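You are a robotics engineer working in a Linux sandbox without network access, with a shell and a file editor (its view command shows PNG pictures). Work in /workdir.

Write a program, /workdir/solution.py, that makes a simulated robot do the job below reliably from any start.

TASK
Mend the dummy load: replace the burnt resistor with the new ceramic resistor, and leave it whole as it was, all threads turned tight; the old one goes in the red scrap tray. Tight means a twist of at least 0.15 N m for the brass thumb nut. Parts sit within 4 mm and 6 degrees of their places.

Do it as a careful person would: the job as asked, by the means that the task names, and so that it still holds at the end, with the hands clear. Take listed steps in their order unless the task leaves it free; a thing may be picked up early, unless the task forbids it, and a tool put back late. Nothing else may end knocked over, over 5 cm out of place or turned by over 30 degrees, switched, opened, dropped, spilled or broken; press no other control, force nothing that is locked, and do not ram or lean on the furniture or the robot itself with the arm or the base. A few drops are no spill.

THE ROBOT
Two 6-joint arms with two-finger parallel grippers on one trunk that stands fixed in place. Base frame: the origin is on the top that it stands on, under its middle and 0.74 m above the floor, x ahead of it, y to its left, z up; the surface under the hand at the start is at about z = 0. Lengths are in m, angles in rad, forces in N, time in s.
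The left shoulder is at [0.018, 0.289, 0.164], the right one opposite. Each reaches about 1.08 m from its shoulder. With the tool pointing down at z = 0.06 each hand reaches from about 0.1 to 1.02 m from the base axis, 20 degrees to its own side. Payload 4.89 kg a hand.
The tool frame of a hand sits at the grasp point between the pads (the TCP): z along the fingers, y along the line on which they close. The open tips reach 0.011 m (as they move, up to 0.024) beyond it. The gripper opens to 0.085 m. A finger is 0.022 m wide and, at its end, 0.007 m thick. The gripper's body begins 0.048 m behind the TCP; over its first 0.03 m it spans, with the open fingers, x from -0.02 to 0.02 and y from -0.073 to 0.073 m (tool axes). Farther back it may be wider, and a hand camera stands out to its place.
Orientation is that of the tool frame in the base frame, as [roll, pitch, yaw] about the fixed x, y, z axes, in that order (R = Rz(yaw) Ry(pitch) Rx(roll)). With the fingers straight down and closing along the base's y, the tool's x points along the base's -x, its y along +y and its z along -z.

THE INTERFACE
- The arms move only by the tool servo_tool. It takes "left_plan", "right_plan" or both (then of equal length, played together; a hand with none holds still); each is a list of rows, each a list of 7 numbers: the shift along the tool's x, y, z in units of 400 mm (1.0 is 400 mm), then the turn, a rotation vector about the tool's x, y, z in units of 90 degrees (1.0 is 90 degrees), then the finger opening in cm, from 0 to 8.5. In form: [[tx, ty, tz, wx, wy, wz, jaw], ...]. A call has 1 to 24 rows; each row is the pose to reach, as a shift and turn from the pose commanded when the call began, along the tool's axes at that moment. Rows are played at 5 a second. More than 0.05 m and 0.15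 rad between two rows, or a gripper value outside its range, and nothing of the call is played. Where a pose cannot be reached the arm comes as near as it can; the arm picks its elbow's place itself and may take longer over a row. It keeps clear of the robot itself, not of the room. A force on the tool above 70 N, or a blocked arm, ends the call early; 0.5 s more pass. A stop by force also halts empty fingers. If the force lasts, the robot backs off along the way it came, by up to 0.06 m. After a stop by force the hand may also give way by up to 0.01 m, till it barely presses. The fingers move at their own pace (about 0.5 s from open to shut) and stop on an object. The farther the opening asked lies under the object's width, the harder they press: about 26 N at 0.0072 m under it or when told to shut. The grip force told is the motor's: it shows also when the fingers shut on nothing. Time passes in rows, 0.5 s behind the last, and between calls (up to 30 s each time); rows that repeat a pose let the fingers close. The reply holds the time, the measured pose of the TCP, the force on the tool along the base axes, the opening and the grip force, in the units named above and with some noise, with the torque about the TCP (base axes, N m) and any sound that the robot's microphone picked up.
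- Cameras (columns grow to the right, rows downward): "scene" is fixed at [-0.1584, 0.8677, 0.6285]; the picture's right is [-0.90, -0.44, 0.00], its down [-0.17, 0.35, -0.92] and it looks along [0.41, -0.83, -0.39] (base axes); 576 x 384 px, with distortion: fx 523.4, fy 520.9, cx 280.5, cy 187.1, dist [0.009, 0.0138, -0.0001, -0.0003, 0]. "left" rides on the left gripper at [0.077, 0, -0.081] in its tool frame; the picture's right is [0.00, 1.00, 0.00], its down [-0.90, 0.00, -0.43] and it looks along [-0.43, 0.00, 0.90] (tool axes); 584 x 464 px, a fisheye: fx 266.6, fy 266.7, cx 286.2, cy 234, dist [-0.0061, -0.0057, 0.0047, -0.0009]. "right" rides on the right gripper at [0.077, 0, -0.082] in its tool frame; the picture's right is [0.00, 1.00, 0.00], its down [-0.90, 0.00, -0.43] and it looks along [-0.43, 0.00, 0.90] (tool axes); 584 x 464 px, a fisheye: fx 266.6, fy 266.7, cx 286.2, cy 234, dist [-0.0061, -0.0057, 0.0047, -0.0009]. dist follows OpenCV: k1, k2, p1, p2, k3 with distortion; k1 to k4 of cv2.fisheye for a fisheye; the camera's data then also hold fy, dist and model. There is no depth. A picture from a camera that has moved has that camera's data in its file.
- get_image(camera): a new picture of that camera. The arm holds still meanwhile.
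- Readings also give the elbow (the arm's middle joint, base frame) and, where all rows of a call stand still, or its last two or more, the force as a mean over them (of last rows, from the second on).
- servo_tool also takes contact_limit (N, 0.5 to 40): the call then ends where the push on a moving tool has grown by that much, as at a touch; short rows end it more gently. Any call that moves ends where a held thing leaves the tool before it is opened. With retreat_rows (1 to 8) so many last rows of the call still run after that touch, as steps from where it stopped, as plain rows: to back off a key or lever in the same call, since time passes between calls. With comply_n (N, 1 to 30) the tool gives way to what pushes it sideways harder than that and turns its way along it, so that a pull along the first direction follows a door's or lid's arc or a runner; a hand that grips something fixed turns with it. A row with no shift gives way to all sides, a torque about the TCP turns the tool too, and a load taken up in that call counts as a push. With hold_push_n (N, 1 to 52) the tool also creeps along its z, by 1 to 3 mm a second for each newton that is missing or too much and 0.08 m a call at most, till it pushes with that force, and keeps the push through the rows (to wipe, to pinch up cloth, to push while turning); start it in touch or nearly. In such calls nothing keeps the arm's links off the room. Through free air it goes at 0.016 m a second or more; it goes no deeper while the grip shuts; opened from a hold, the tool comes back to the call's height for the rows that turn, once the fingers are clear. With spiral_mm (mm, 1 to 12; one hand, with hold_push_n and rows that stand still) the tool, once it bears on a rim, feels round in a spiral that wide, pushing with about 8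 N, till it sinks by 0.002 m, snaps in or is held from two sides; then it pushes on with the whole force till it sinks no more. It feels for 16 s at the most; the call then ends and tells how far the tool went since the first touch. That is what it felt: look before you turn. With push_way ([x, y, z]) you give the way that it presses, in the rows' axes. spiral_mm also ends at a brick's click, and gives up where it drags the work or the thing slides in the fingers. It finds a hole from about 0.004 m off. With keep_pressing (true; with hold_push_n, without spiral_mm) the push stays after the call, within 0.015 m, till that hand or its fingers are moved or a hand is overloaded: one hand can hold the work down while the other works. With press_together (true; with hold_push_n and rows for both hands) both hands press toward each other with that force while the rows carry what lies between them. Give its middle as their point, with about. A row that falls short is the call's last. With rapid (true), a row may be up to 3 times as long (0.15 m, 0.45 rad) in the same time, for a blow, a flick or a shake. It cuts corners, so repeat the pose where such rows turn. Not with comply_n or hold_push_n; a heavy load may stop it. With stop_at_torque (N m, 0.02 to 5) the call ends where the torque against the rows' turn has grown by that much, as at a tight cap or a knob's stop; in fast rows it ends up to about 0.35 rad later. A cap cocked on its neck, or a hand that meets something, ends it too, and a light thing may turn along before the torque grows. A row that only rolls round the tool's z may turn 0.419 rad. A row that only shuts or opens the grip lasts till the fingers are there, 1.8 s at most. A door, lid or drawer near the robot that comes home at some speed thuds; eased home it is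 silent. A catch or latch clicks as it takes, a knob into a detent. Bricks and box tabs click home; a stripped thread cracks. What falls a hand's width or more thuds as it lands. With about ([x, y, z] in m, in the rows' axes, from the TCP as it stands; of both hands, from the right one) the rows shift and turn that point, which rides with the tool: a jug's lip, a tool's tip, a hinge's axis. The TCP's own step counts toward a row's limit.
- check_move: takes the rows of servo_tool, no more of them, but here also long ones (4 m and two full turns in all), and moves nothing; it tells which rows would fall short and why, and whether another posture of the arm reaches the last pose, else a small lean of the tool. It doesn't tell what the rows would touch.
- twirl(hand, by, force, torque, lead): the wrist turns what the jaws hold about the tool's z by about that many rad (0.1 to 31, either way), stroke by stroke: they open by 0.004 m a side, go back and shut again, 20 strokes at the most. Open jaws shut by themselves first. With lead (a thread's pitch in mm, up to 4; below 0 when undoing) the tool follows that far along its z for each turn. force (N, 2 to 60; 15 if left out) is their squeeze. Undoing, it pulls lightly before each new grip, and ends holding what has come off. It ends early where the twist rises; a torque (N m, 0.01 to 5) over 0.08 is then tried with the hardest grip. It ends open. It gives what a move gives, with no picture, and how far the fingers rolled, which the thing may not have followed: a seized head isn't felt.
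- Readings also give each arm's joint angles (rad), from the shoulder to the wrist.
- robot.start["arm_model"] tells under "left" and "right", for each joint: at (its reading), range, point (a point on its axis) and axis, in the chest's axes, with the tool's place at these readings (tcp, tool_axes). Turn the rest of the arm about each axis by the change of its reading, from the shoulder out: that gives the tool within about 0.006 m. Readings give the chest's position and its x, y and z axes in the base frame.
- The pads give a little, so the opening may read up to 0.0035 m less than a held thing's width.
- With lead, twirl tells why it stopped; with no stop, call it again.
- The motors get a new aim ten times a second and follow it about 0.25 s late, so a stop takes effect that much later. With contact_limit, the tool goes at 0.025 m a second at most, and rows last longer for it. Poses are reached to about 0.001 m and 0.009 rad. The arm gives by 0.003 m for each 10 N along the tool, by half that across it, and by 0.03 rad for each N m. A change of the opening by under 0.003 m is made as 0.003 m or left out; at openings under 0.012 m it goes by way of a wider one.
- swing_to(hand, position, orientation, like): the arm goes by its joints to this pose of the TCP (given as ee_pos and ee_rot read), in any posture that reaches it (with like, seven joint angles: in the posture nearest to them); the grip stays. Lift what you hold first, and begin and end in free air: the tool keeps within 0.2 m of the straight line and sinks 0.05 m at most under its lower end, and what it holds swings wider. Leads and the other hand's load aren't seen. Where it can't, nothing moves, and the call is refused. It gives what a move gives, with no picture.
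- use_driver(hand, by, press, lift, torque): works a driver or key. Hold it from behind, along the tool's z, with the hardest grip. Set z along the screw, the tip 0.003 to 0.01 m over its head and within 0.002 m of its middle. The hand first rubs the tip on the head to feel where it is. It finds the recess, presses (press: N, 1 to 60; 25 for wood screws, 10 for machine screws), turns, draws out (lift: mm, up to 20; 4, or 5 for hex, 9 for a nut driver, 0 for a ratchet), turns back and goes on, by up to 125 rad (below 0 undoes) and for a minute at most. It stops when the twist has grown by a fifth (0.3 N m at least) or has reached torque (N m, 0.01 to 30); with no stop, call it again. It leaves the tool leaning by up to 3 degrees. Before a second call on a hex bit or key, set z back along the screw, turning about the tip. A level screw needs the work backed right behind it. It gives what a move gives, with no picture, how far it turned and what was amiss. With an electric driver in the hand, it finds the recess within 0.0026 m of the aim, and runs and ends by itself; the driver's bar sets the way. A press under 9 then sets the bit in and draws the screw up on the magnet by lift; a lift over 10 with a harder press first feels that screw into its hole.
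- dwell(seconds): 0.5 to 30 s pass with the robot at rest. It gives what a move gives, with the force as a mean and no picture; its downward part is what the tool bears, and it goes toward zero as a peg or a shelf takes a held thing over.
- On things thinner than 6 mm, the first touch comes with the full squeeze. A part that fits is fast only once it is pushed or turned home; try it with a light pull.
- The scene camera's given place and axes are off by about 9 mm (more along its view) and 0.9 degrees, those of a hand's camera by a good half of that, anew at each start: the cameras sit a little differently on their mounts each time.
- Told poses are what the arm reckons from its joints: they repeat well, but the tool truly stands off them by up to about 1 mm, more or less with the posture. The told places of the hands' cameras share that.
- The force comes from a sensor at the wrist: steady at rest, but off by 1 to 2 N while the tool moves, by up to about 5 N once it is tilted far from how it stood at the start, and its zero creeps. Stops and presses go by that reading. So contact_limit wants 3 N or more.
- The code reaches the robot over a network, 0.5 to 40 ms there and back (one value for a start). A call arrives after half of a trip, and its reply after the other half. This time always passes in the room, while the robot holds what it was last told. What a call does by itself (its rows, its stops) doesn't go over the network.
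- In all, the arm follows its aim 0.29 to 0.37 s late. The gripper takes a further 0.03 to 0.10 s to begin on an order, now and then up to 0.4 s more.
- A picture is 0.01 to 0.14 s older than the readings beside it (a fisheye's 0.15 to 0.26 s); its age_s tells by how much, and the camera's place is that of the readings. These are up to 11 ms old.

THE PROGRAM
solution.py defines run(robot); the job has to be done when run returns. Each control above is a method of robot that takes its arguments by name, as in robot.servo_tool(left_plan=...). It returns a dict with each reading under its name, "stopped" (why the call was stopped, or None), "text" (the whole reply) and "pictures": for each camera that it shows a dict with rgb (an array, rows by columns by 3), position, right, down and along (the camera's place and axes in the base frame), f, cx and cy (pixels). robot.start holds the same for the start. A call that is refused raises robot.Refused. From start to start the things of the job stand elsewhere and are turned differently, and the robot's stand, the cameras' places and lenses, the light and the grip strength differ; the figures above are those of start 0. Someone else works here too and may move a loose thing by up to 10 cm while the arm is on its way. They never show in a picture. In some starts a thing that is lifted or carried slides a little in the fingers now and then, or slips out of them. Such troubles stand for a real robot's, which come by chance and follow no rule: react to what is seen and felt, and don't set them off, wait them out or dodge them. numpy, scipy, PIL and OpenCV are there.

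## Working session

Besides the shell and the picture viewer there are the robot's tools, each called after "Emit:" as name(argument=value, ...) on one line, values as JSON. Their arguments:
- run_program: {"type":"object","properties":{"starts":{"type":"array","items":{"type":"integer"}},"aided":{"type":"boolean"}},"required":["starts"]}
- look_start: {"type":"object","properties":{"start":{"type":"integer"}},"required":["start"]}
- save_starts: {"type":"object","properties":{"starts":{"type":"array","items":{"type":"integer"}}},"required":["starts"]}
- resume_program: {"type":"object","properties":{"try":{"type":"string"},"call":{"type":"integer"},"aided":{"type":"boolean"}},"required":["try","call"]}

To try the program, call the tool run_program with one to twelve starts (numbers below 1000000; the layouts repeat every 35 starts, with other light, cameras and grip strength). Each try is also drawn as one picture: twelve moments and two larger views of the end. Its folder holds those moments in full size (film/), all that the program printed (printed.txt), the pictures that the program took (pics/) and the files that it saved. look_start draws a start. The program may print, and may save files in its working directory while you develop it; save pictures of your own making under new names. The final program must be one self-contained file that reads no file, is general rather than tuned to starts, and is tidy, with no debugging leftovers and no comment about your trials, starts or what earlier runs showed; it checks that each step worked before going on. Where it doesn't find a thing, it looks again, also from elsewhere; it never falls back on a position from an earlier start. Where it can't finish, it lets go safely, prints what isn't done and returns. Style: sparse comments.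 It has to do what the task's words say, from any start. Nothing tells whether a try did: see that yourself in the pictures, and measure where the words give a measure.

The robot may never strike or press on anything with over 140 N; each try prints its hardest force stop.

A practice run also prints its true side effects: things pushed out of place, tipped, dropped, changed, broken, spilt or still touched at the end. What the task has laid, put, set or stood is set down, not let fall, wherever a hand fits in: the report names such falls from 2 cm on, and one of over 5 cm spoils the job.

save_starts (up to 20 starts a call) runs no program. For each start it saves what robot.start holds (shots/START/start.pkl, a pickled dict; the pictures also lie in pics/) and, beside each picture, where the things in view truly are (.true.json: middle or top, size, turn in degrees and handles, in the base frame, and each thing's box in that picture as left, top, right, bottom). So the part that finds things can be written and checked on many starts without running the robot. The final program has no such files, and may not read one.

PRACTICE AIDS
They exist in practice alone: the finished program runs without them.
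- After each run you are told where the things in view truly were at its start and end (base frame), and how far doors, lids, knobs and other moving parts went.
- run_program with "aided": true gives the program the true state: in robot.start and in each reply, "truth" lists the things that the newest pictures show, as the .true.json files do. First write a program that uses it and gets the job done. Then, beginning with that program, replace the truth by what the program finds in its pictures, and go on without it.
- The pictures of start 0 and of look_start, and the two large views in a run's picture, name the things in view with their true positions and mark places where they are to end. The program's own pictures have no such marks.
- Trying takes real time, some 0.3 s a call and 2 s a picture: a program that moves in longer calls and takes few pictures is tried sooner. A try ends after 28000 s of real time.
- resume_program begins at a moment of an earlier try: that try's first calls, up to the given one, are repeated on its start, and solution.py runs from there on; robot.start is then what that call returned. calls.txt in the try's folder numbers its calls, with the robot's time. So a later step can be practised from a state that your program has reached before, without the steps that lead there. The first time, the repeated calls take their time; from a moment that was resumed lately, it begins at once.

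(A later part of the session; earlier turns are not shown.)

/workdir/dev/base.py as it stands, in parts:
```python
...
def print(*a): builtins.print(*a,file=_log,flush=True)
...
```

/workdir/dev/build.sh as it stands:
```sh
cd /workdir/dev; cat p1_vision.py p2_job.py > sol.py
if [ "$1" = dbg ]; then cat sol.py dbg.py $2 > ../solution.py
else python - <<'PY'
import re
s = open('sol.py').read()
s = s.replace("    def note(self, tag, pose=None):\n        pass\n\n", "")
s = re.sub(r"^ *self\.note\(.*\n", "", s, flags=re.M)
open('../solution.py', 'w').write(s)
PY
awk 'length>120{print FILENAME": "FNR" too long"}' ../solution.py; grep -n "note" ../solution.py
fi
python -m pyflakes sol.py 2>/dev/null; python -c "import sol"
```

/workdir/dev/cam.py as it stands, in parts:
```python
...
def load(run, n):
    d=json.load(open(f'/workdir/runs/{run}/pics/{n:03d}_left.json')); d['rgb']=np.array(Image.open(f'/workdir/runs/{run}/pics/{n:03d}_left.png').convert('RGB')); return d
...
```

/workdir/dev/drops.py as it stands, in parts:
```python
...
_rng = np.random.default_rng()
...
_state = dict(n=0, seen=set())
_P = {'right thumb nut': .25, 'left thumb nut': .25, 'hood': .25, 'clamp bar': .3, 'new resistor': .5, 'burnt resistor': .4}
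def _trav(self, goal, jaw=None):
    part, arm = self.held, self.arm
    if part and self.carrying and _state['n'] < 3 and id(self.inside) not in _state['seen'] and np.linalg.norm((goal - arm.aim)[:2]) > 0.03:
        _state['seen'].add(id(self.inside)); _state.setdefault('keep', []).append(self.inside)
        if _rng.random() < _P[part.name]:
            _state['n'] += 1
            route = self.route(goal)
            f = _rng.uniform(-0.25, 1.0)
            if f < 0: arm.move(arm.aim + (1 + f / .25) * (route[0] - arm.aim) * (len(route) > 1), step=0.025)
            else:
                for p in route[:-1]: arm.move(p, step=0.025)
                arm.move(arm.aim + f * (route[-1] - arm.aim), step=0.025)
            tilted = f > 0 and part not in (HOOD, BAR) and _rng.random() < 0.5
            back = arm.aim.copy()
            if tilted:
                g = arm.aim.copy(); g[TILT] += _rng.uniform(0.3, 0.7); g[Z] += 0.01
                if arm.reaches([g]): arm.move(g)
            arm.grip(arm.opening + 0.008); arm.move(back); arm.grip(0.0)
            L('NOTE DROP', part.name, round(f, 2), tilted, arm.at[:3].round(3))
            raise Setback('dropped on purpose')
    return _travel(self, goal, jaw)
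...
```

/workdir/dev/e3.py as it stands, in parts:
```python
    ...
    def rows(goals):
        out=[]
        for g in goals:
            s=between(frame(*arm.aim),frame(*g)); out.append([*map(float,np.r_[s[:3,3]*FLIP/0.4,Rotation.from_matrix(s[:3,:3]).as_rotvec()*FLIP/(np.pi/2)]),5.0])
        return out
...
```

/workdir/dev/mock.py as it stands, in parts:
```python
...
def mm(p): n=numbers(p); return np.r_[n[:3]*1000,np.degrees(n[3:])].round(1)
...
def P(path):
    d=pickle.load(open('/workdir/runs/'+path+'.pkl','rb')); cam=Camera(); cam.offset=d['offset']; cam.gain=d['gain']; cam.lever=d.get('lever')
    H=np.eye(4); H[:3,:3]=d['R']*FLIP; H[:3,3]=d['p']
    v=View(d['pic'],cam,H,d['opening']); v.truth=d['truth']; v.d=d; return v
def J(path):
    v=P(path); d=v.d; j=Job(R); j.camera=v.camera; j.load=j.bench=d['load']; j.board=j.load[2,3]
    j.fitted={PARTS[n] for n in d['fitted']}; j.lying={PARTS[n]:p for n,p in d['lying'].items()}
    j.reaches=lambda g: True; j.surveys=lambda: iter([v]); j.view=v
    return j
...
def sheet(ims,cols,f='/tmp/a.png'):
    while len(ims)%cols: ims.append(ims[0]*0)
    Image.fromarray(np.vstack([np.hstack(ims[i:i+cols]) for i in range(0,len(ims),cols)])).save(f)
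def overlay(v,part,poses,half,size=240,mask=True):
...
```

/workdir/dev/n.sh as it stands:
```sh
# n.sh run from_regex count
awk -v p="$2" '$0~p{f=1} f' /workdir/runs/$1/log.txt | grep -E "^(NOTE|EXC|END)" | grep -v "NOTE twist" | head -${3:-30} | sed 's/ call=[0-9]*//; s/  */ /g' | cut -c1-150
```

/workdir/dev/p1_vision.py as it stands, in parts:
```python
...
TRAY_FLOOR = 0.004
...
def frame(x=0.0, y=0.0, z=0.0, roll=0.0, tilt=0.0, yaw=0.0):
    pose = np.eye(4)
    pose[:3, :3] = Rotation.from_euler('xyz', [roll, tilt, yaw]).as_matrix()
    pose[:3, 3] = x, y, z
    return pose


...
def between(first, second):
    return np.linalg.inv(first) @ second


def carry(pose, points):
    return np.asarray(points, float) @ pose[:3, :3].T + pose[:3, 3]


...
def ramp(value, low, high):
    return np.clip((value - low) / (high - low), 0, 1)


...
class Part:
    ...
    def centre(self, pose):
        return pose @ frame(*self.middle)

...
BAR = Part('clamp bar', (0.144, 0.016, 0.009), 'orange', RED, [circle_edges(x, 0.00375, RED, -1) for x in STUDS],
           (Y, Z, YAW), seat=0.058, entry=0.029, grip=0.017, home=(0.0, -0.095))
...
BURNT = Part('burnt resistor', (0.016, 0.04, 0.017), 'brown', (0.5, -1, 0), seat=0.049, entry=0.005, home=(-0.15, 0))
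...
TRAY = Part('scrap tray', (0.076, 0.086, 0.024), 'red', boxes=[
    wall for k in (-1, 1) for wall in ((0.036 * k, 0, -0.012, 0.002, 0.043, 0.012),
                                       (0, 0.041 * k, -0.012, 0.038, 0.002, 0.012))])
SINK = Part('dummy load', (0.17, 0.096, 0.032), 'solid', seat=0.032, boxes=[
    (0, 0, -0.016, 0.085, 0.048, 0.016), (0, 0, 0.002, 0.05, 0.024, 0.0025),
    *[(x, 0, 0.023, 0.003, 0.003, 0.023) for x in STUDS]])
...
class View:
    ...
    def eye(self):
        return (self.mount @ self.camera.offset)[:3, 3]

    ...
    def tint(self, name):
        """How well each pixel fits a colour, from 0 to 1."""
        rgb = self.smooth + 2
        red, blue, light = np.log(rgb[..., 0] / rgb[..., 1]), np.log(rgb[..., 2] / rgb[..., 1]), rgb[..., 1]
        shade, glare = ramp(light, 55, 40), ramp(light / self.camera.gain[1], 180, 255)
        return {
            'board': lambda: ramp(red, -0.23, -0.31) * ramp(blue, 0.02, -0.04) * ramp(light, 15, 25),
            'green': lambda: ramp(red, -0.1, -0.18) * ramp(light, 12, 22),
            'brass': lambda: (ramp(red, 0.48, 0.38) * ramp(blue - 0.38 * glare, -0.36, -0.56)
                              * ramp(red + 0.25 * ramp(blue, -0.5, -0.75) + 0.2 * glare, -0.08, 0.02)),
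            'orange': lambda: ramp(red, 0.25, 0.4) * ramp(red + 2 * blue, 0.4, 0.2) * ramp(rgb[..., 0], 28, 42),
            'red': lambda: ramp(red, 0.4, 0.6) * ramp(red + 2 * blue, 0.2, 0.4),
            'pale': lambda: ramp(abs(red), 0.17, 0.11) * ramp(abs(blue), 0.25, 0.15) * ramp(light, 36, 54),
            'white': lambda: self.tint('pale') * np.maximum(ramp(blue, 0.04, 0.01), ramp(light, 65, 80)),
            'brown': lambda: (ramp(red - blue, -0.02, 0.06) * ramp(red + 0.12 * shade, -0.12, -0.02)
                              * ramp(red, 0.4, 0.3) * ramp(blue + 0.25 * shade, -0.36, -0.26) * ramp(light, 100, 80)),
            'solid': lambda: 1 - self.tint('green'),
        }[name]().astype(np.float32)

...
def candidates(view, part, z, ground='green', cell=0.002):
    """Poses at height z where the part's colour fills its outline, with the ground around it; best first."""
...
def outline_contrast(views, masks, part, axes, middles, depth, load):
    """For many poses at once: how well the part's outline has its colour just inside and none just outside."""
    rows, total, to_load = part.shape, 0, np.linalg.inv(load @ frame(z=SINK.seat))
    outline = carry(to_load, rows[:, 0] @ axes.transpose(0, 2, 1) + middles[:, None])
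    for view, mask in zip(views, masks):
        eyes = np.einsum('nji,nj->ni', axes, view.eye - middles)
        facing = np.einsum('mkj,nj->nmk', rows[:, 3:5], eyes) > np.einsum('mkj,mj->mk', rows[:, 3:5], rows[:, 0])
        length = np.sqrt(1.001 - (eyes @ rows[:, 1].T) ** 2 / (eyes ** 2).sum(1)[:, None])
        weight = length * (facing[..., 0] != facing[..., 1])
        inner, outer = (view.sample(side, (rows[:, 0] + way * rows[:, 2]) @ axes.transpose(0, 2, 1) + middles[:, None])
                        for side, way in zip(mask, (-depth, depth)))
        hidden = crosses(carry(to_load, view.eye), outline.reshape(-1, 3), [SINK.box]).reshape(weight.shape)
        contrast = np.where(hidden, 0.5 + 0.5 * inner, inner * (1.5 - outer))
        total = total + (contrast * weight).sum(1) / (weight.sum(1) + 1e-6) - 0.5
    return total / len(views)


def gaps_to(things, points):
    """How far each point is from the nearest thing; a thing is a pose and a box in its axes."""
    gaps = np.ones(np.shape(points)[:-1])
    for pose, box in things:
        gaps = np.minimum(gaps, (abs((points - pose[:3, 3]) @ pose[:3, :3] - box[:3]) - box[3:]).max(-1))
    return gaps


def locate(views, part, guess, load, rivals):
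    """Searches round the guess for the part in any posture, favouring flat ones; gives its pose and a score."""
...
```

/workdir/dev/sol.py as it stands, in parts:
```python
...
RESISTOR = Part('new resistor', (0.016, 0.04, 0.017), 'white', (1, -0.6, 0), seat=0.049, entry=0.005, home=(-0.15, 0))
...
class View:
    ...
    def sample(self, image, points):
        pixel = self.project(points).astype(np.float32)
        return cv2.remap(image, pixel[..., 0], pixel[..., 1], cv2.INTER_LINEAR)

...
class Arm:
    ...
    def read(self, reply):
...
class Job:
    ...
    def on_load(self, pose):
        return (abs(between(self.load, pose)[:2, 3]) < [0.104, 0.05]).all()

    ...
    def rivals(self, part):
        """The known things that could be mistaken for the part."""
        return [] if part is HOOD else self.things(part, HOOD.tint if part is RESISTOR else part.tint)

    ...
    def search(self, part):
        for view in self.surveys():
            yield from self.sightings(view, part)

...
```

View /tmp/a.png

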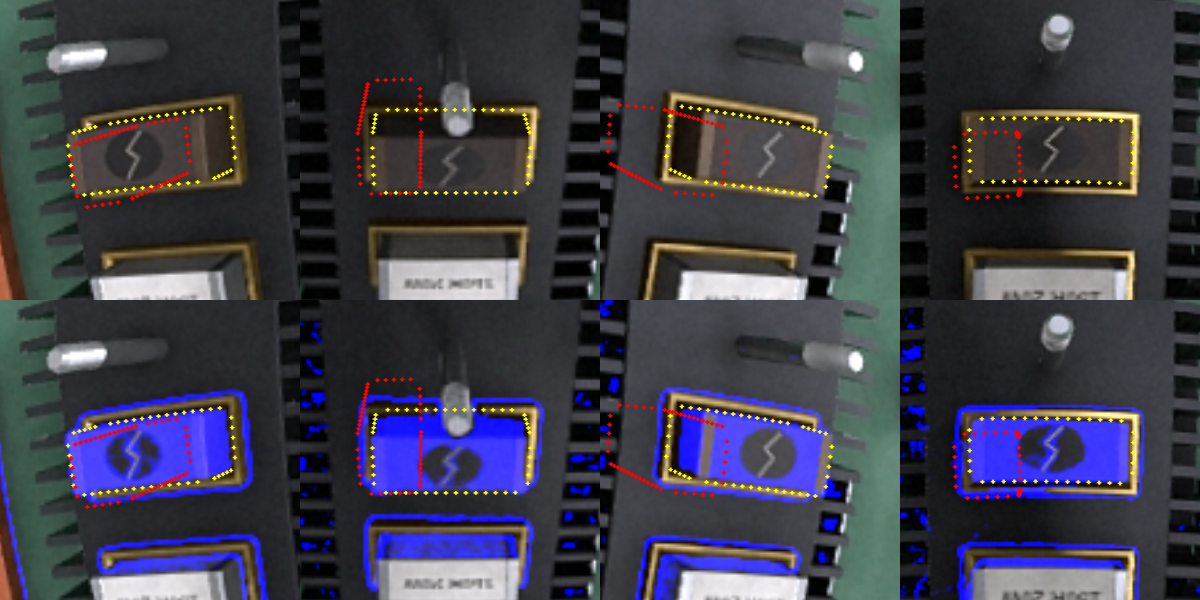

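```bash
cd /workdir/dev; python - <<'EOF'
s=open('p1_vision.py').read()
s=s.replace('''        contrast = np.where(hidden, 0.5 + 0.5 * inner, inner * (1.5 - outer))
''','''        contrast = np.where(hidden, 0.5 + 0.5 * inner, inner * (1.5 - outer)) * ~sunk
''')
s=s.replace('''    outline = carry(to_load, rows[:, 0] @ axes.transpose(0, 2, 1) + middles[:, None])
''','''    outline = carry(to_load, rows[:, 0] @ axes.transpose(0, 2, 1) + middles[:, None])
    sunk = gaps_to([(np.eye(4), SINK.box)], outline) < -0.003
''')
open('p1_vision.py','w').write(s)
EOF
sh build.sh dbg drops.py; cat > t_v.py <<'EOF'
from mock import *
import importlib.util
sp=importlib.util.spec_from_file_location('old','/tmp/p1_before.py'); old=importlib.util.module_from_spec(sp); sp.loader.exec_module(old)
for k0 in (30,41,52,63):
    vs=[P('045_start20/p%03d'%k) for k in range(k0,k0+4)]
    j=J('045_start20/p033')
    true=j.load@frame(-.038,0,.049)
    pose,score=locate(vs,BURNT,true,j.load,j.rivals(BURNT)); print('new',mm(between(BURNT.centre(true),BURNT.centre(pose))),round(score,2),end=' ')
    pose,score=old.locate(vs,BURNT,true,j.board,j.rivals(BURNT)); print('old',mm(between(BURNT.centre(true),BURNT.centre(pose))),round(score,2))
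vs=[P('043_start68/p%03d'%k) for k in (2,3,4,5)]
j=J('043_start68/p005')
pose,score=locate(vs,BAR,frame(.338,.077,.019,yaw=np.pi/2),j.load,j.rivals(BAR)); print(mm(pose),score)
EOF
python t_v.py
```

```text
new [  2.3  -3.7  -3.4   4.1 -90.    0. ] 0.35 old [ -0.6  -0.7   4.3   8.7 -44.7  -3.2] 0.44
new [  1.8  -0.9  -1.5   5.9 -90.    0. ] 0.34 old [ -0.4  -0.6   2.9  -4.2  46.  179.2] 0.44
new [  -0.2   -1.1   -0.3    0.     0.  -179.9] 0.33 old [  -0.2   -0.4    2.7 -175.2   47.4    4.9] 0.41
new [  3.1  -3.5  -3.5 179.4  90.    0. ] 0.37 old [ -0.5  -0.6   3.5   9.2 -44.6  -3.7] 0.46
[337.1  77.5   8.  180.    0.  -89.6] 0.5948316258652411
```

```bash
cd /workdir/dev; cp p1_vision.py /tmp/p1_mid.py; for K in 3 5; do cp /tmp/p1_mid.py p1_vision.py; python - $K <<'EOF'
import sys
K=sys.argv[1]
s=open('p1_vision.py').read()
old=s[s.index("            'brown': lambda:"):s.index("            'solid': lambda")]
new=old.replace("'brown'","'dun'")+"            'brown': lambda: cv2.morphologyEx(self.tint('dun'), cv2.MORPH_OPEN, np.ones((%s, %s))),\n"%(K,K)
s=s.replace(old,new)
open('p1_vision.py','w').write(s)
EOF
sh build.sh dbg drops.py; echo K=$K; python t_v.py | sed 's/ old.*//'; python loc2.py 'burnt' | sed 's/ ev .*//'; done
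```

```text
K=3
new [ -0.1  -1.1  -1.5 180.    0.   -0.4] 0.45
new [-0.1 -0.9 -1.2  0.   0.  -0.4] 0.48
new [ -0.3  -0.8   0.1   0.    0.  179.5] 0.5
new [  -0.2   -1.1   -1.  -180.     0.  -179.9] 0.47
[337.1  77.5   8.  180.    0.  -89.6] 0.5948316258652411
4 burnt res s=0.53 err [-0.3 -0.5 -1.1] tilt 0/0
10 burnt res s=0.54 err [-0.4  0.1 -1.8] tilt 0/0
16 burnt res s=0.56 err [-0.6 -0.2  0.2] tilt 0/90
22 burnt res s=0.67 err [ 0.4  0.7 -0.8] tilt 0/90
28 burnt res s=0.54 err [2.1 1.2 0.1] tilt 0/177
42 burnt res s=0.56 err [ 0.5  0.8 -1.2] tilt 0/180
54 burnt res s=0.53 err [-1.6 -1.1  0.3] tilt 0/0
K=5
new [-0.1 -0.7 -1.3  0.   0.  -0.1] 0.44
new [ 0.  -0.7 -1.4  0.   0.  -0.3] 0.45
new [-0.2 -0.4  0.1  0.   0.  -0.9] 0.5
new [ -0.2  -0.9  -1.4 180.    0.  179.6] 0.45
[337.1  77.5   8.  180.    0.  -89.6] 0.5948316258652411
4 burnt res s=0.42 err [-0.2 -0.5 -1. ] tilt 0/0
10 burnt res s=0.45 err [-0.3  0.1 -1.7] tilt 0/0
16 burnt res s=0.52 err [-0.6 -0.2  0.2] tilt 0/90
22 burnt res s=0.64 err [ 0.5  0.7 -1.4] tilt 0/90
28 burnt res s=0.55 err [ 2.1  1.3 -0. ] tilt 0/177
42 burnt res s=0.54 err [ 0.5  0.8 -1.1] tilt 0/180
54 burnt res s=0.46 err [-1.6 -1.1  0.4] tilt 0/0
```

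```bash
cd /workdir/dev; sed -i 's/MORPH_OPEN, np.ones((5, 5)))/MORPH_OPEN, np.ones((3, 3)))/' p1_vision.py; sh build.sh dbg drops.py; cat > t_tray.py <<'EOF'
from mock import *
import glob,re,copy
B2=copy.copy(BURNT); B2.tint='dun'
out=[]
for f in sorted(glob.glob('/workdir/runs/03[0167]_*/log.txt')):
    run=f.split('/')[3]; m=re.search(r'STEP put_on new resistor.*pic=(\d+)',open(f).read())
    if not m: continue
    j=J(run+'/p%03d'%int(m[1])); v=j.view; tray=j.lying[TRAY]
    r=[]
    for part in (B2,BURNT):
        c=[s for p,s in candidates(v,part,j.board+TRAY_FLOOR+.017,None) if (abs(between(tray,p)[:2,3])<TRAY.size[:2]/2-.008).all()]
        r.append(c[0] if c else 0)
    out.append(r)
out=np.array(out); print(len(out)); print(out[np.argsort(out[:,1])][:10].T); print(out.mean(0))
EOF
python t_tray.py
```

```text
47
[[0.8  0.81 0.85 0.85 0.86 0.86 0.87 0.87 0.88 0.88]
 [0.79 0.8  0.84 0.84 0.86 0.86 0.86 0.86 0.87 0.87]]
[0.92 0.92]
```

```bash
cd /workdir/dev; python - <<'EOF'
s=open('drops.py').read()
s=s.replace("_state['n'] < 3 and","_state['n'] < 5 and self.carrying is part.hold and (part.name, self.on_load(arm.pose)) not in _state['seen'] and (self.on_load(arm.pose) or self.on_load(frame(*goal))) and")
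s=s.replace("if _rng.random() < _P[part.name]:","if _rng.random() < (0.9 if part in (BURNT, RESISTOR) else 0.4):\n            _state['seen'].add((part.name, self.on_load(arm.pose)))")
s=s.replace("f = _rng.uniform(-0.25, 1.0)","f = _rng.uniform(-0.25, 0.12) if self.on_load(arm.pose) else _rng.uniform(0.75, 1.0)")
s=s.replace("tilted = f > 0 and","tilted = False and")
open('drops3.py','w').write(s)
EOF
sh build.sh dbg drops3.py
```

```text
(no output)
```

Emit:
run_program(starts=[20,7,14,29,41,52])

```text
start 20: the program ran to its end; ended at 1356 s after 1105 calls; force stops 0; side effects: none; picture: runs/046_start20/film.png
truly, at the start (base frame, m): ceramic resistor middle [0.429, -0.174, 0.019], turned 153.0 degrees; grey vented hood middle [0.33, 0.03, 0.057], turned -90.0 degrees; brass thumb nut middle [0.33, 0.094, 0.079], turned -90.0 degrees; brass thumb nut middle [0.33, -0.034, 0.079], turned -90.0 degrees; red scrap tray top [0.255, -0.185, 0.014], turned -90.0 degrees; dummy load leaflet middle [0.574, 0.061, 0.133], turned -91.0 degrees; finned heat sink middle [0.329, 0.021, 0.049], turned -90.0 degrees; green job board middle [0.32, 0.03, 0.012], turned -90.0 degrees
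truly, at the end (base frame, m): ceramic resistor middle [0.33, -0.008, 0.051], turned -90.0 degrees; orange clamp bar middle [0.426, 0.029, 0.015], turned -90.0 degrees; grey vented hood middle [0.331, 0.213, 0.025], turned 0.0 degrees; brass thumb nut middle [0.226, 0.094, 0.017], turned -109.0 degrees; brass thumb nut middle [0.225, -0.034, 0.017], turned -88.0 degrees; burnt resistor middle [0.255, -0.185, 0.023], turned 179.0 degrees; red scrap tray top [0.255, -0.185, 0.014], turned -90.0 degrees; duster middle [0.302, 0.501, 0.018], its own corners [[0.232, 0.476, 0.001], [0.18, 0.528, 0.007], [0.45, 0.507, 0.001], [0.328, 0.386, 0.001]], 28% lying open; finned heat sink middle [0.329, 0.021, 0.049], turned -90.0 degrees; green job board middle [0.32, 0.03, 0.012], turned -90.0 degrees
Setback: dropped on purpose.
Setback: dropped on purpose.
Setback: dropped on purpose.
Setback: the new resistor was not between the fingers.
Setback: the new resistor was not between the fingers.
Setback: the new resistor was not between the fingers.
Setback: the new resistor was not between the fingers.
Setback: the new resistor was not between the fingers.
Setback: the new resistor was not between the fingers.
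Not done: fitting the new resistor, fitting the clamp bar, fitting the hood, putting the right thumb nut on, putting the left thumb nut on, tightening the right thumb nut, tightening the left thumb nut, checking the result.

start 7: the program ran to its end; ended at 1674 s after 1247 calls; force stops 0; side effects: none; picture: runs/046_start7/film.png
truly, at the start (base frame, m): ceramic resistor middle [0.426, -0.1, 0.019], turned -155.0 degrees; grey vented hood middle [0.33, 0.03, 0.057], turned -90.0 degrees; brass thumb nut middle [0.33, 0.094, 0.079], turned -90.0 degrees; brass thumb nut middle [0.33, -0.034, 0.079], turned -90.0 degrees; red scrap tray top [0.255, -0.185, 0.014], turned -90.0 degrees; dummy load leaflet middle [0.589, 0.073, 0.133], turned -92.0 degrees; finned heat sink middle [0.329, 0.021, 0.049], turned -90.0 degrees; green job board middle [0.32, 0.03, 0.012], turned -90.0 degrees
truly, at the end (base frame, m): ceramic resistor middle [0.33, 0.067, 0.051], turned -90.0 degrees; ceramic resistor middle [0.329, 0.029, 0.051], turned -90.0 degrees; ceramic resistor middle [0.329, -0.009, 0.051], turned -90.0 degrees; orange clamp bar middle [0.426, 0.03, 0.015], turned -90.0 degrees; grey vented hood middle [0.331, 0.214, 0.025], turned -150.0 degrees; brass thumb nut middle [0.226, 0.093, 0.017], turned -78.0 degrees; brass thumb nut middle [0.226, -0.034, 0.017], turned -88.0 degrees; burnt resistor middle [0.256, -0.186, 0.023], turned -180.0 degrees; red scrap tray top [0.256, -0.185, 0.014], turned -90.0 degrees; duster middle [0.302, 0.501, 0.018], its own corners [[0.232, 0.476, 0.001], [0.18, 0.528, 0.007], [0.45, 0.507, 0.001], [0.328, 0.386, 0.001]], 28% lying open; finned heat sink middle [0.329, 0.02, 0.049],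 turned -90.0 degrees; green job board middle [0.321, 0.03, 0.012], turned -90.0 degrees; dummy load leaflet middle [0.593, 0.139, 0.133], turned -93.0 degrees
Setback: dropped on purpose.
Setback: dropped on purpose.
Setback: the new resistor was not between the fingers.
Setback: the new resistor was not between the fingers.
Setback: the new resistor was not between the fingers.
Setback: the new resistor was not between the fingers.
Setback: the new resistor was not between the fingers.
Setback: the new resistor was not between the fingers.
Not done: fitting the new resistor, fitting the clamp bar, fitting the hood, putting the right thumb nut on, putting the left thumb nut on, tightening the right thumb nut, tightening the left thumb nut, checking the result.

start 14: the program ran to its end; ended at 1366 s after 1087 calls; force stops 0; side effects: none; picture: runs/046_start14/film.png
truly, at the start (base frame, m): ceramic resistor middle [0.414, 0.134, 0.019], turned 68.0 degrees; grey vented hood middle [0.33, 0.08, 0.057], turned -90.0 degrees; brass thumb nut middle [0.33, 0.144, 0.079], turned -90.0 degrees; brass thumb nut middle [0.33, 0.016, 0.079], turned -90.0 degrees; red scrap tray top [0.255, -0.135, 0.014], turned -90.0 degrees; dummy load leaflet middle [0.581, -0.001, 0.133], turned -92.0 degrees; red scrap tray middle [0.255, -0.135, 0.022], turned -90.0 degrees
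truly, at the end (base frame, m): ceramic resistor middle [0.328, 0.042, 0.051], turned -89.0 degrees; grey vented hood middle [0.328, 0.08, 0.057], turned -89.0 degrees; brass thumb nut middle [0.326, 0.144, 0.079], turned 29.0 degrees; brass thumb nut middle [0.329, 0.016, 0.079], turned -112.0 degrees; burnt resistor middle [0.256, -0.135, 0.023], turned 180.0 degrees; red scrap tray top [0.255, -0.135, 0.014], turned -90.0 degrees; finned heat sink middle [0.327, 0.071, 0.049], turned -89.0 degrees; green job board middle [0.32, 0.08, 0.012], turned -90.0 degrees; dummy load leaflet middle [0.581, -0.001, 0.133], turned -92.0 degrees; red scrap tray middle [0.255, -0.135, 0.022], turned -90.0 degrees
Setback: dropped on purpose.
Setback: dropped on purpose.
Setback: stopped in row 2 (right hand): the held thing left the tool; the commanded pose is now the measured one.
Setback: dropped on purpose.
Setback: dropped on purpose.
Setback: the fingers met something at the hood.
Setback: stopped in row 4 (right hand): the held thing left the tool; the commanded pose is now the measured one.
The dummy load is mended.

start 29: the program ran to its end; ended at 1355 s after 1121 calls; force stops 0; side effects: none; picture: runs/046_start29/film.png
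truly, at the start (base frame, m): ceramic resistor middle [0.34, 0.153, 0.019], turned 68.0 degrees; grey vented hood middle [0.33, 0.03, 0.057], turned -90.0 degrees; brass thumb nut middle [0.33, 0.094, 0.079], turned -90.0 degrees; brass thumb nut middle [0.33, -0.034, 0.079], turned -90.0 degrees; red scrap tray top [0.255, -0.185, 0.014], turned -90.0 degrees; dummy load leaflet middle [0.584, 0.027, 0.133], turned -87.0 degrees; finned heat sink middle [0.33, 0.021, 0.049], turned -90.0 degrees; red scrap tray middle [0.255, -0.185, 0.022], turned -90.0 degrees; green job board middle [0.32, 0.03, 0.012], turned -90.0 degrees; duster middle [0.302, 0.501, 0.018], its own corners [[0.232, 0.476, 0.001], [0.18, 0.528, 0.007], [0.45, 0.506, 0.001], [0.328, 0.386, 0.001]], 28% lying open
truly, at the end (base frame, m): ceramic resistor middle [0.329, 0.067, 0.051], turned -90.0 degrees; ceramic resistor middle [0.329, -0.008, 0.051], turned -90.0 degrees; orange clamp bar middle [0.427, 0.03, 0.015], turned -90.0 degrees; grey vented hood middle [0.33, 0.23, 0.025], turned -150.0 degrees; brass thumb nut middle [0.226, 0.093, 0.017], turned -72.0 degrees; brass thumb nut middle [0.226, -0.034, 0.017], turned -59.0 degrees; burnt resistor middle [0.256, -0.185, 0.023], turned -180.0 degrees; red scrap tray top [0.255, -0.185, 0.014], turned -90.0 degrees; duster middle [0.302, 0.501, 0.018], its own corners [[0.232, 0.476, 0.001], [0.18, 0.528, 0.007], [0.45, 0.506, 0.001], [0.328, 0.386, 0.001]], 28% lying open; finned heat sink middle [0.329, 0.021, 0.049], turned -90.0 degrees; green job board middle [0.32, 0.03, 0.012], turned -90.0 degrees
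Setback: dropped on purpose.
Setback: dropped on purpose.
Setback: the burnt resistor met something on the way down.
Setback: dropped on purpose.
Setback: the new resistor was not between the fingers.
Setback: the new resistor was not between the fingers.
Setback: the new resistor was not between the fingers.
Setback: the new resistor was not between the fingers.
Setback: the new resistor was not between the fingers.
Setback: the new resistor was not between the fingers.
Not done: fitting the new resistor, fitting the clamp bar, fitting the hood, putting the right thumb nut on, putting the left thumb nut on, tightening the right thumb nut, tightening the left thumb nut, checking the result.

start 41: the program ran to its end; ended at 1423 s after 1095 calls; force stops 0; side effects: none; picture: runs/046_start41/film.png
truly, at the start (base frame, m): ceramic resistor middle [0.365, 0.253, 0.019], turned 133.0 degrees; grey vented hood middle [0.33, 0.13, 0.057], turned -90.0 degrees; brass thumb nut middle [0.33, 0.194, 0.079], turned -90.0 degrees; brass thumb nut middle [0.33, 0.066, 0.079], turned -90.0 degrees; red scrap tray top [0.255, -0.085, 0.014], turned -90.0 degrees; dummy load leaflet middle [0.582, 0.099, 0.133], turned -91.0 degrees; finned heat sink middle [0.33, 0.121, 0.049], turned -90.0 degrees; green job board middle [0.32, 0.13, 0.012], turned -90.0 degrees; red scrap tray middle [0.255, -0.085, 0.022], turned -90.0 degrees
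truly, at the end (base frame, m): ceramic resistor middle [0.329, 0.093, 0.051], turned -91.0 degrees; grey vented hood middle [0.33, 0.131, 0.057], turned -91.0 degrees; brass thumb nut middle [0.33, 0.194, 0.079], turned -143.0 degrees; brass thumb nut middle [0.329, 0.066, 0.079], turned -25.0 degrees; burnt resistor middle [0.254, -0.084, 0.023], turned 180.0 degrees; red scrap tray top [0.256, -0.085, 0.014], turned -90.0 degrees; finned heat sink middle [0.329, 0.121, 0.049], turned -90.0 degrees; green job board middle [0.321, 0.13, 0.012], turned -90.0 degrees; dummy load leaflet middle [0.582, 0.099, 0.133], turned -91.0 degrees; red scrap tray middle [0.256, -0.085, 0.022], turned -90.0 degrees
Setback: dropped on purpose.
Setback: dropped on purpose.
Setback: dropped on purpose.
Setback: dropped on purpose.
Setback: dropped on purpose.
The dummy load is mended.

start 52: the program ran to its end; ended at 1039 s after 897 calls; force stops 0; side effects: none; picture: runs/046_start52/film.png
truly, at the start (base frame, m): ceramic resistor middle [0.349, 0.143, 0.019], turned 64.0 degrees; grey vented hood middle [0.33, 0.03, 0.057], turned -90.0 degrees; brass thumb nut middle [0.33, 0.094, 0.079], turned -90.0 degrees; brass thumb nut middle [0.33, -0.034, 0.079], turned -90.0 degrees; red scrap tray top [0.255, -0.185, 0.014], turned -90.0 degrees; dummy load leaflet middle [0.596, 0.018, 0.133], turned -89.0 degrees; red scrap tray middle [0.255, -0.185, 0.022], turned -90.0 degrees; finned heat sink middle [0.33, 0.021, 0.049], turned -90.0 degrees; green job board middle [0.32, 0.03, 0.012], turned -90.0 degrees
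truly, at the end (base frame, m): ceramic resistor middle [0.329, 0.068, 0.051], turned -90.0 degrees; ceramic resistor middle [0.329, 0.03, 0.051], turned -90.0 degrees; ceramic resistor middle [0.33, -0.008, 0.051], turned -90.0 degrees; orange clamp bar middle [0.426, 0.03, 0.015], turned -90.0 degrees; grey vented hood middle [0.329, 0.222, 0.025], turned -150.0 degrees; brass thumb nut middle [0.225, 0.094, 0.017], turned -73.0 degrees; brass thumb nut middle [0.226, -0.034, 0.017], turned -88.0 degrees; burnt resistor middle [0.255, -0.185, 0.023], turned -180.0 degrees; red scrap tray top [0.255, -0.185, 0.014], turned -90.0 degrees; duster middle [0.302, 0.501, 0.018], its own corners [[0.232, 0.476, 0.001], [0.18, 0.528, 0.007], [0.45, 0.506, 0.001], [0.328, 0.386, 0.001]], 28% lying open; finned heat sink middle [0.329, 0.021, 0.049], turned -90.0 degrees; green job board middle [0.32, 0.03, 0.012], turned -90.0 degrees
Setback: dropped on purpose.
Setback: dropped on purpose.
Setback: dropped on purpose.
Setback: dropped on purpose.
Setback: the new resistor was not between the fingers.
Setback: the new resistor was not between the fingers.
Setback: the new resistor was not between the fingers.
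Setback: the new resistor was not between the fingers.
Setback: the new resistor was not between the fingers.
Setback: the new resistor was not between the fingers.
Not done: fitting the new resistor, fitting the clamp bar, fitting the hood, putting the right thumb nut on, putting the left thumb nut on, tightening the right thumb nut, tightening the left thumb nut, checking the result.
```

```bash
cd /workdir; sh dev/n.sh 046_start52 "NOTE DROP new" 16; awk '/NOTE DROP new/{f=1} f' runs/046_start52/log.txt | grep -m1 -B6 "EXC Setback the new" | cut -c1-170; for s in 20 7 29; do sh dev/n.sh 046_start$s "NOTE DROP new" 6; done
```

```text
NOTE DROP new resistor 0.78 False [ 0.35 -0.01 0.09]
EXC Setback dropped on purpose
NOTE located new resistor 0.22 t=637 pic=71 [330. -7.3 42.4 180. 0. -88.9]
NOTE posture t=637 pic=71 [329.5 -6.6 59.4 0. 0. 90.6]
NOTE located new resistor 0.38 t=663 pic=76 [179.5 274.2 16.4 179.9 90. 0. ]
NOTE posture t=663 pic=76 [179.5 274.2 18.4 179.9 90. 0. ]
NOTE located new resistor 0.35 t=686 pic=80 [495.4 206.8 15.1 178.7 90. 0. ]
NOTE located new resistor 0.38 t=707 pic=85 [196.6 273.6 17.1 -0.3 90. 0. ]
NOTE posture t=707 pic=85 [179.6 273.5 18.4 179.7 90. 0. ]
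NOTE rearrange spare 0.012 width 0.04 t=714 pic=86 [188.1 273.6 33.9 0. 0. 0.3]
NOTE to t=714 pic=86 [ 330.5 -122.2 33.9 0. 0. 90. ]
EXC Setback the new resistor was not between the fingers
NOTE located new resistor 0.38 t=759 pic=92 [196.3 303.1 17. 179.8 -90. 0. ]
NOTE posture t=759 pic=92 [ 179.3 303.1 18.4 -179.8 90. 0. ]
NOTE located new resistor 0.38 t=777 pic=96 [179.3 301.4 15.9 179.9 90. 0. ]
NOTE posture t=777 pic=96 [179.3 301.4 18.4 179.9 90. 0. ]
  . 604 t=720 servo_tool 1  [189.  273.7 135.6] [3.138, -0.003, -3.136] F [0.6, -0.8, 0.0] M [0.14, 0.1, 0.0] op 0.0524 0.0 j7 1.189 
  . 605 t=723 servo_tool 15 {'contact_limit': 5} [189.  273.9  64. ] [3.14, -0.003, -3.136] F [0.7, -0.5, 0.4] M [0.09, 0.13, 0.01] op 0.0524 0.0 j7 1.189 
  . 606 t=725 servo_tool 6 {'contact_limit': 5} [188.9 274.2  34.5] [3.14, -0.003, -3.136] F [0.5, -0.6, 0.3] M [0.1, 0.1, 0.01] op 0.0524 0.0 j7 1.189 
  . 607 t=726 servo_tool 2  [188.5 273.3  33.5] [3.138, -0.003, -3.136] F [0.5, -0.3, 0.3] M [0.07, 0.1, 0.02] op 0.0524 0.1 j7 1.189 
  . 608 t=728 servo_tool 2  [188.5 273.3  34.5] [3.138, -0.003, -3.136] F [0.3, -0.8, 0.7] M [0.09, 0.13, 0.01] op 0.0 18.8 j7 1.189 
  . 609 t=729 servo_tool 2  [188.6 273.4  33.6] [3.138, -0.003, -3.136] F [0.7, -0.3, 0.2] M [0.07, 0.13, 0.01] op 0.052 0.0 j7 1.189 
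EXC Setback the new resistor was not between the fingers
NOTE DROP new resistor 0.84 False [ 0.34 -0.01 0.09]
EXC Setback dropped on purpose
NOTE located new resistor 0.28 t=598 pic=59 [330.2 -8.1 61.4 0. 0. 89.2]
NOTE posture t=598 pic=59 [329.5 -8.1 61.4 0. 0. 89.6]
NOTE located new resistor 0.36 t=626 pic=64 [ 188.1 275.8 10.5 -180. 0. -180. ]
NOTE posture t=626 pic=64 [196.6 275.8 18.4 -0. 90. 0. ]
NOTE DROP new resistor 0.98 False [ 0.33 -0.01 0.09]
EXC Setback dropped on purpose
NOTE located new resistor 0.26 t=573 pic=58 [ 328.4 -9.1 41.8 -180. 0. -90.3]
NOTE posture t=573 pic=58 [328.8 -9.4 58.8 0. 0. 89.6]
NOTE located new resistor 0.30 t=600 pic=63 [188.3 275.4 26.4 0. 0. -0.2]
NOTE posture t=600 pic=63 [196.8 275.3 17.9 0.2 90. 0. ]
NOTE DROP new resistor 0.82 False [ 0.34 -0.01 0.09]
EXC Setback dropped on purpose
NOTE located new resistor 0.23 t=1032 pic=150 [329.1 -7.3 59.6 0. 0. -89.7]
NOTE posture t=1032 pic=150 [328.4 -7.4 59.6 0. 0. 89.6]
NOTE located new resistor 0.40 t=1060 pic=155 [186.9 274.2 7.7 180. 0. 179.9]
NOTE posture t=1060 pic=155 [ 178.4 274.2 18.7 -179.9 90. 0. ]
```

```bash
cd /workdir/dev; cat > t_v.py <<'EOF'
from mock import *
vs=[P('046_start52/p%03d'%k) for k in (68,69,70,71)]
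j=J('046_start52/p071')
true=j.load@frame(-.038,0,.049)
pose,score=locate(vs,RESISTOR,true,j.load,j.rivals(RESISTOR)); print(mm(pose),score)
ims=[overlay(v,RESISTOR,[true,pose],0.04,300,mask=m) for m in (False,True) for v in vs]
vs=[P('046_start52/p%03d'%k) for k in (73,74,75,76)]
pose,score=locate(vs,RESISTOR,frame(.188,.274,.02),j.load,j.rivals(RESISTOR)); print(mm(pose),score)
ims+=[overlay(v,RESISTOR,[pose],0.06,300,mask=m) for m in (False,True) for v in vs[2:]]
sheet(ims,4)
EOF
python t_v.py
```

```text
[336.5  -7.4  59.6 -90.   -0.  -85.7] 0.0749897089084846
[ 179.5  274.3   16.5 -179.9   90.     0. ] 0.37768508193840944
```

View /tmp/a.png

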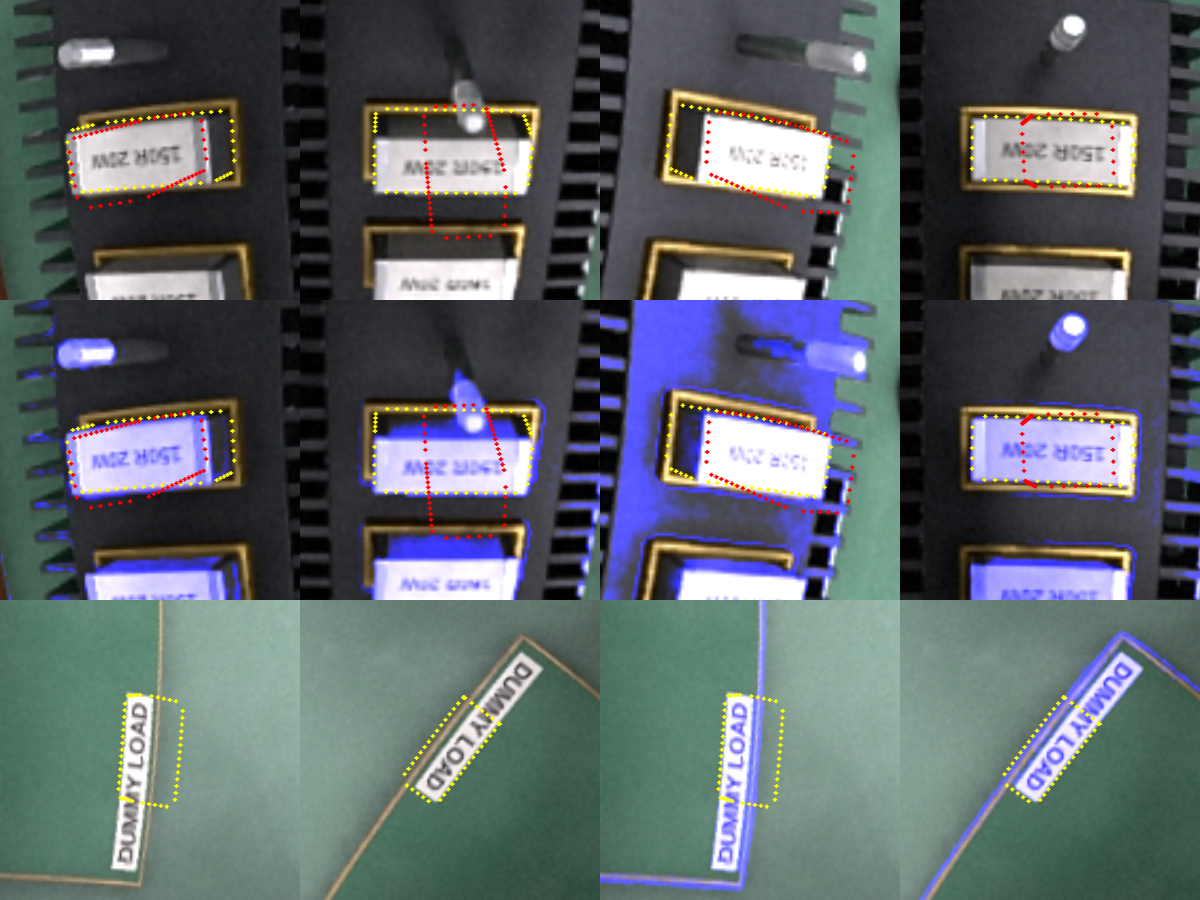

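```bash
cd /workdir; grep -h -A1 -E "NOTE located new resistor" runs/04[56]*/log.txt runs/02[5-9]*/log.txt >/dev/null; for f in runs/02[5-9]*/log.txt runs/03*/log.txt runs/04[56]*/log.txt; do grep -H "NOTE located new resistor" $f; done | sed 's/runs.//; s/.log.txt:NOTE located new resistor//; s/t=[0-9]* call=[0-9]* //; s/[][]/ /g; s/pic=//' | awk '{ if ($6>38) print "LOAD",$0; else if ($2<0.45) low++; else hi++ } END {print low, hi}' | tr -s ' '; cd dev; cat > t_v2.py <<'EOF'
from mock import *
for run,k0 in (('046_start52',68),('046_start20',56),('046_start7',55),('046_start29',147)):
  for k in range(k0,k0+4):
    v=P(run+'/p%03d'%k); L=v.d['load']
    def g(x,y,z):
        c=v.sample(v.smooth,carry(L,np.array([[[x,y,z]]])))[0,0]+2; return f'{c[1]:4.0f} {np.log(c[2]/c[1]):5.2f}'
    print(run[4:],k,'top',g(-.033,0.008,.049),'cap',g(-.038,.0185,.049),'sink',g(-.07,.02,.032),'|',g(-.07,-.02,.032),'|',g(-.02,.03,.032))
EOF
python t_v2.py
```

```text
LOAD 027_start25 0.20 48 280.1 67.7 57.8 5.3 -90. 0. 
LOAD 027_start25 -0.10 53 249. 42.4 95.2 90. 0. -12. 
LOAD 027_start25 0.18 57 242.9 210.2 74.8 58.8 90. 0. 
LOAD 046_start20 0.28 59 330.2 -8.1 61.4 0. 0. 89.2 
LOAD 046_start29 0.23 150 329.1 -7.3 59.6 0. 0. -89.7 
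LOAD 046_start52 0.22 71 330. -7.3 42.4 180. 0. -88.9 
LOAD 046_start7 0.26 58 328.4 -9.1 41.8 -180. 0. -90.3 
72 154
start52 68 top  182  0.01 cap  160  0.05 sink   36  0.12 |   60  0.06 |   37  0.08
start52 69 top  214  0.01 cap  304  0.03 sink   46  0.09 |   45  0.09 |   69  0.09
start52 70 top  289  0.02 cap  224  0.06 sink   82  0.04 |   81  0.09 |   77  0.08
start52 71 top  198  0.01 cap  299  0.03 sink   69  0.08 |   40  0.09 |   71  0.10
start20 56 top  181  0.01 cap  167  0.06 sink   39  0.06 |   76  0.05 |   36  0.09
start20 57 top  201  0.01 cap  223 -0.05 sink   46  0.08 |   45  0.07 |   62  0.08
start20 58 top  211  0.02 cap  157  0.04 sink   74  0.06 |   64  0.09 |   63  0.07
start20 59 top  188  0.00 cap  231 -0.03 sink   62  0.09 |   40  0.08 |   60  0.09
start7 55 top  166 -0.00 cap  112  0.02 sink   33  0.08 |   45  0.05 |   31  0.07
start7 56 top  183  0.00 cap  206  0.05 sink   51  0.07 |   33  0.04 |   57  0.08
start7 57 top  194  0.00 cap  195  0.03 sink   64  0.02 |   62  0.06 |   57  0.07
start7 58 top  151 -0.00 cap  231  0.05 sink   51  0.08 |   27  0.08 |   54  0.08
start29 147 top  154 -0.00 cap  123  0.04 sink   34  0.07 |   41  0.07 |   37  0.07
start29 148 top  180  0.00 cap  213  0.00 sink   52  0.08 |   47  0.07 |   71  0.07
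start29 149 top  213  0.01 cap  165  0.04 sink   61  0.07 |   69  0.09 |   61  0.06
start29 150 top  148  0.00 cap  210  0.02 sink   61  0.07 |   36  0.05 |   65  0.06
```

```bash
cd /workdir/dev; cp p1_vision.py /tmp/p1_mid.py; cat > t_v.py <<'EOF'
from mock import *
import multiprocessing; cv2.setNumThreads(1)
cases=[('046_start52',68,1),('046_start20',56,1),('046_start7',55,1),('046_start29',147,1),('046_start52',73,0),('046_start20',61,0),('046_start29',152,0),('046_start52',77,2)]
def f(c):
    run,k0,kind=c
    vs=[P(run+'/p%03d'%k) for k in range(k0,k0+4)]; j=J(run+'/p%03d'%(k0+3))
    j.places[BURNT]=j.places[RESISTOR]=-.038
    true=[frame(.188,.274,.02),j.load@frame(-.038,0,.049),frame(.495,.207,.02)][kind]
    pose,score=locate(vs,RESISTOR,true,j.load,j.rivals(RESISTOR))
    return f'{kind} {mm(between(RESISTOR.centre(true),RESISTOR.centre(pose)))} {score:.2f}'
with multiprocessing.Pool(2) as p: print('\n'.join(p.map(f,cases)))
EOF
python - <<'EOF'
s=open('p1_vision.py').read()
s=s.replace("ramp(blue, 0.04, 0.01), ramp(light, 65, 80))","ramp(blue, 0.04, 0.01), ramp(light, 85, 110))")
open('p1_vision.py','w').write(s)
EOF
sh build.sh dbg; echo glare; python t_v.py; python - <<'EOF'
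s=open('p1_vision.py').read()
s=s.replace('''        weight = length * (facing[..., 0] != facing[..., 1])
''','''        lit = ramp((np.einsum('mkj,nj->nmk', rows[:, 3:5], axes[:, Z]) * facing).sum(2), -0.3, 0.7)
        weight = length * (facing[..., 0] != facing[..., 1]) * (lit if part is RESISTOR else 1)
''')
open('p1_vision.py','w').write(s)
EOF
sh build.sh dbg; echo lit; python t_v.py; python loc2.py 'new res' | sed 's/ ev .*//'
```

```text
glare
1 [   0.9    0.4   -0.  -180.     0.  -179.5] 0.24
1 [   0.6   -1.1   -0.1 -180.     0.  -180. ] 0.28
1 [  0.2   0.8  -0.1   0.    0.  179.8] 0.27
1 [ 0.6  0.2 -0.1  0.   0.   0.1] 0.23
0 [   0.     0.3    5.  -179.9   90.     0. ] 0.38
0 [ 0.2 19.4  7.8  0.   0.  -0.3] 0.37
0 [ -1.1   0.3   4.8 180.    0.  179.7] 0.40
2 [   8.1   -0.9    4.4    0.     0.  -179.1] 0.28
lit
1 [   0.7    0.4    1.5    0.     0.  -179.7] 0.31
1 [ 0.5 -1.2 -0.1  0.   0.  -0. ] 0.35
1 [  0.    1.    1.5 180.    0.   -0.3] 0.34
1 [  0.6   0.3  -0.  180.    0.    0.7] 0.30
0 [  0.4  -0.8  -5.2 179.7  90.    0. ] 0.32
0 [  0.4  28.4  -5.7  -0.1 -90.    0. ] 0.32
0 [ -0.7  -1.5  -7.1 179.9 -90.    0. ] 0.27
2 [ 19.   14.2   4.9 106.  -90.    0. ] 0.23
5 new resis s=0.63 err [-0.3 -0.3  0.3] tilt 0/0
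11 new resis s=0.74 err [-1.4  0.5  1.8] tilt 90/90
17 new resis s=0.74 err [-0.6  0.3  0.4] tilt 90/90
23 new resis s=0.73 err [-0.2  0.6  1.5] tilt 90/90
29 new resis s=0.79 err [ 1.   0.5 -0.1] tilt 0/0
30 new resis s=0.79 err [0.3 0.9 0.2] tilt 0/0
55 new resis s=0.69 err [-0.1 -0.3 -0.5] tilt 0/5
```

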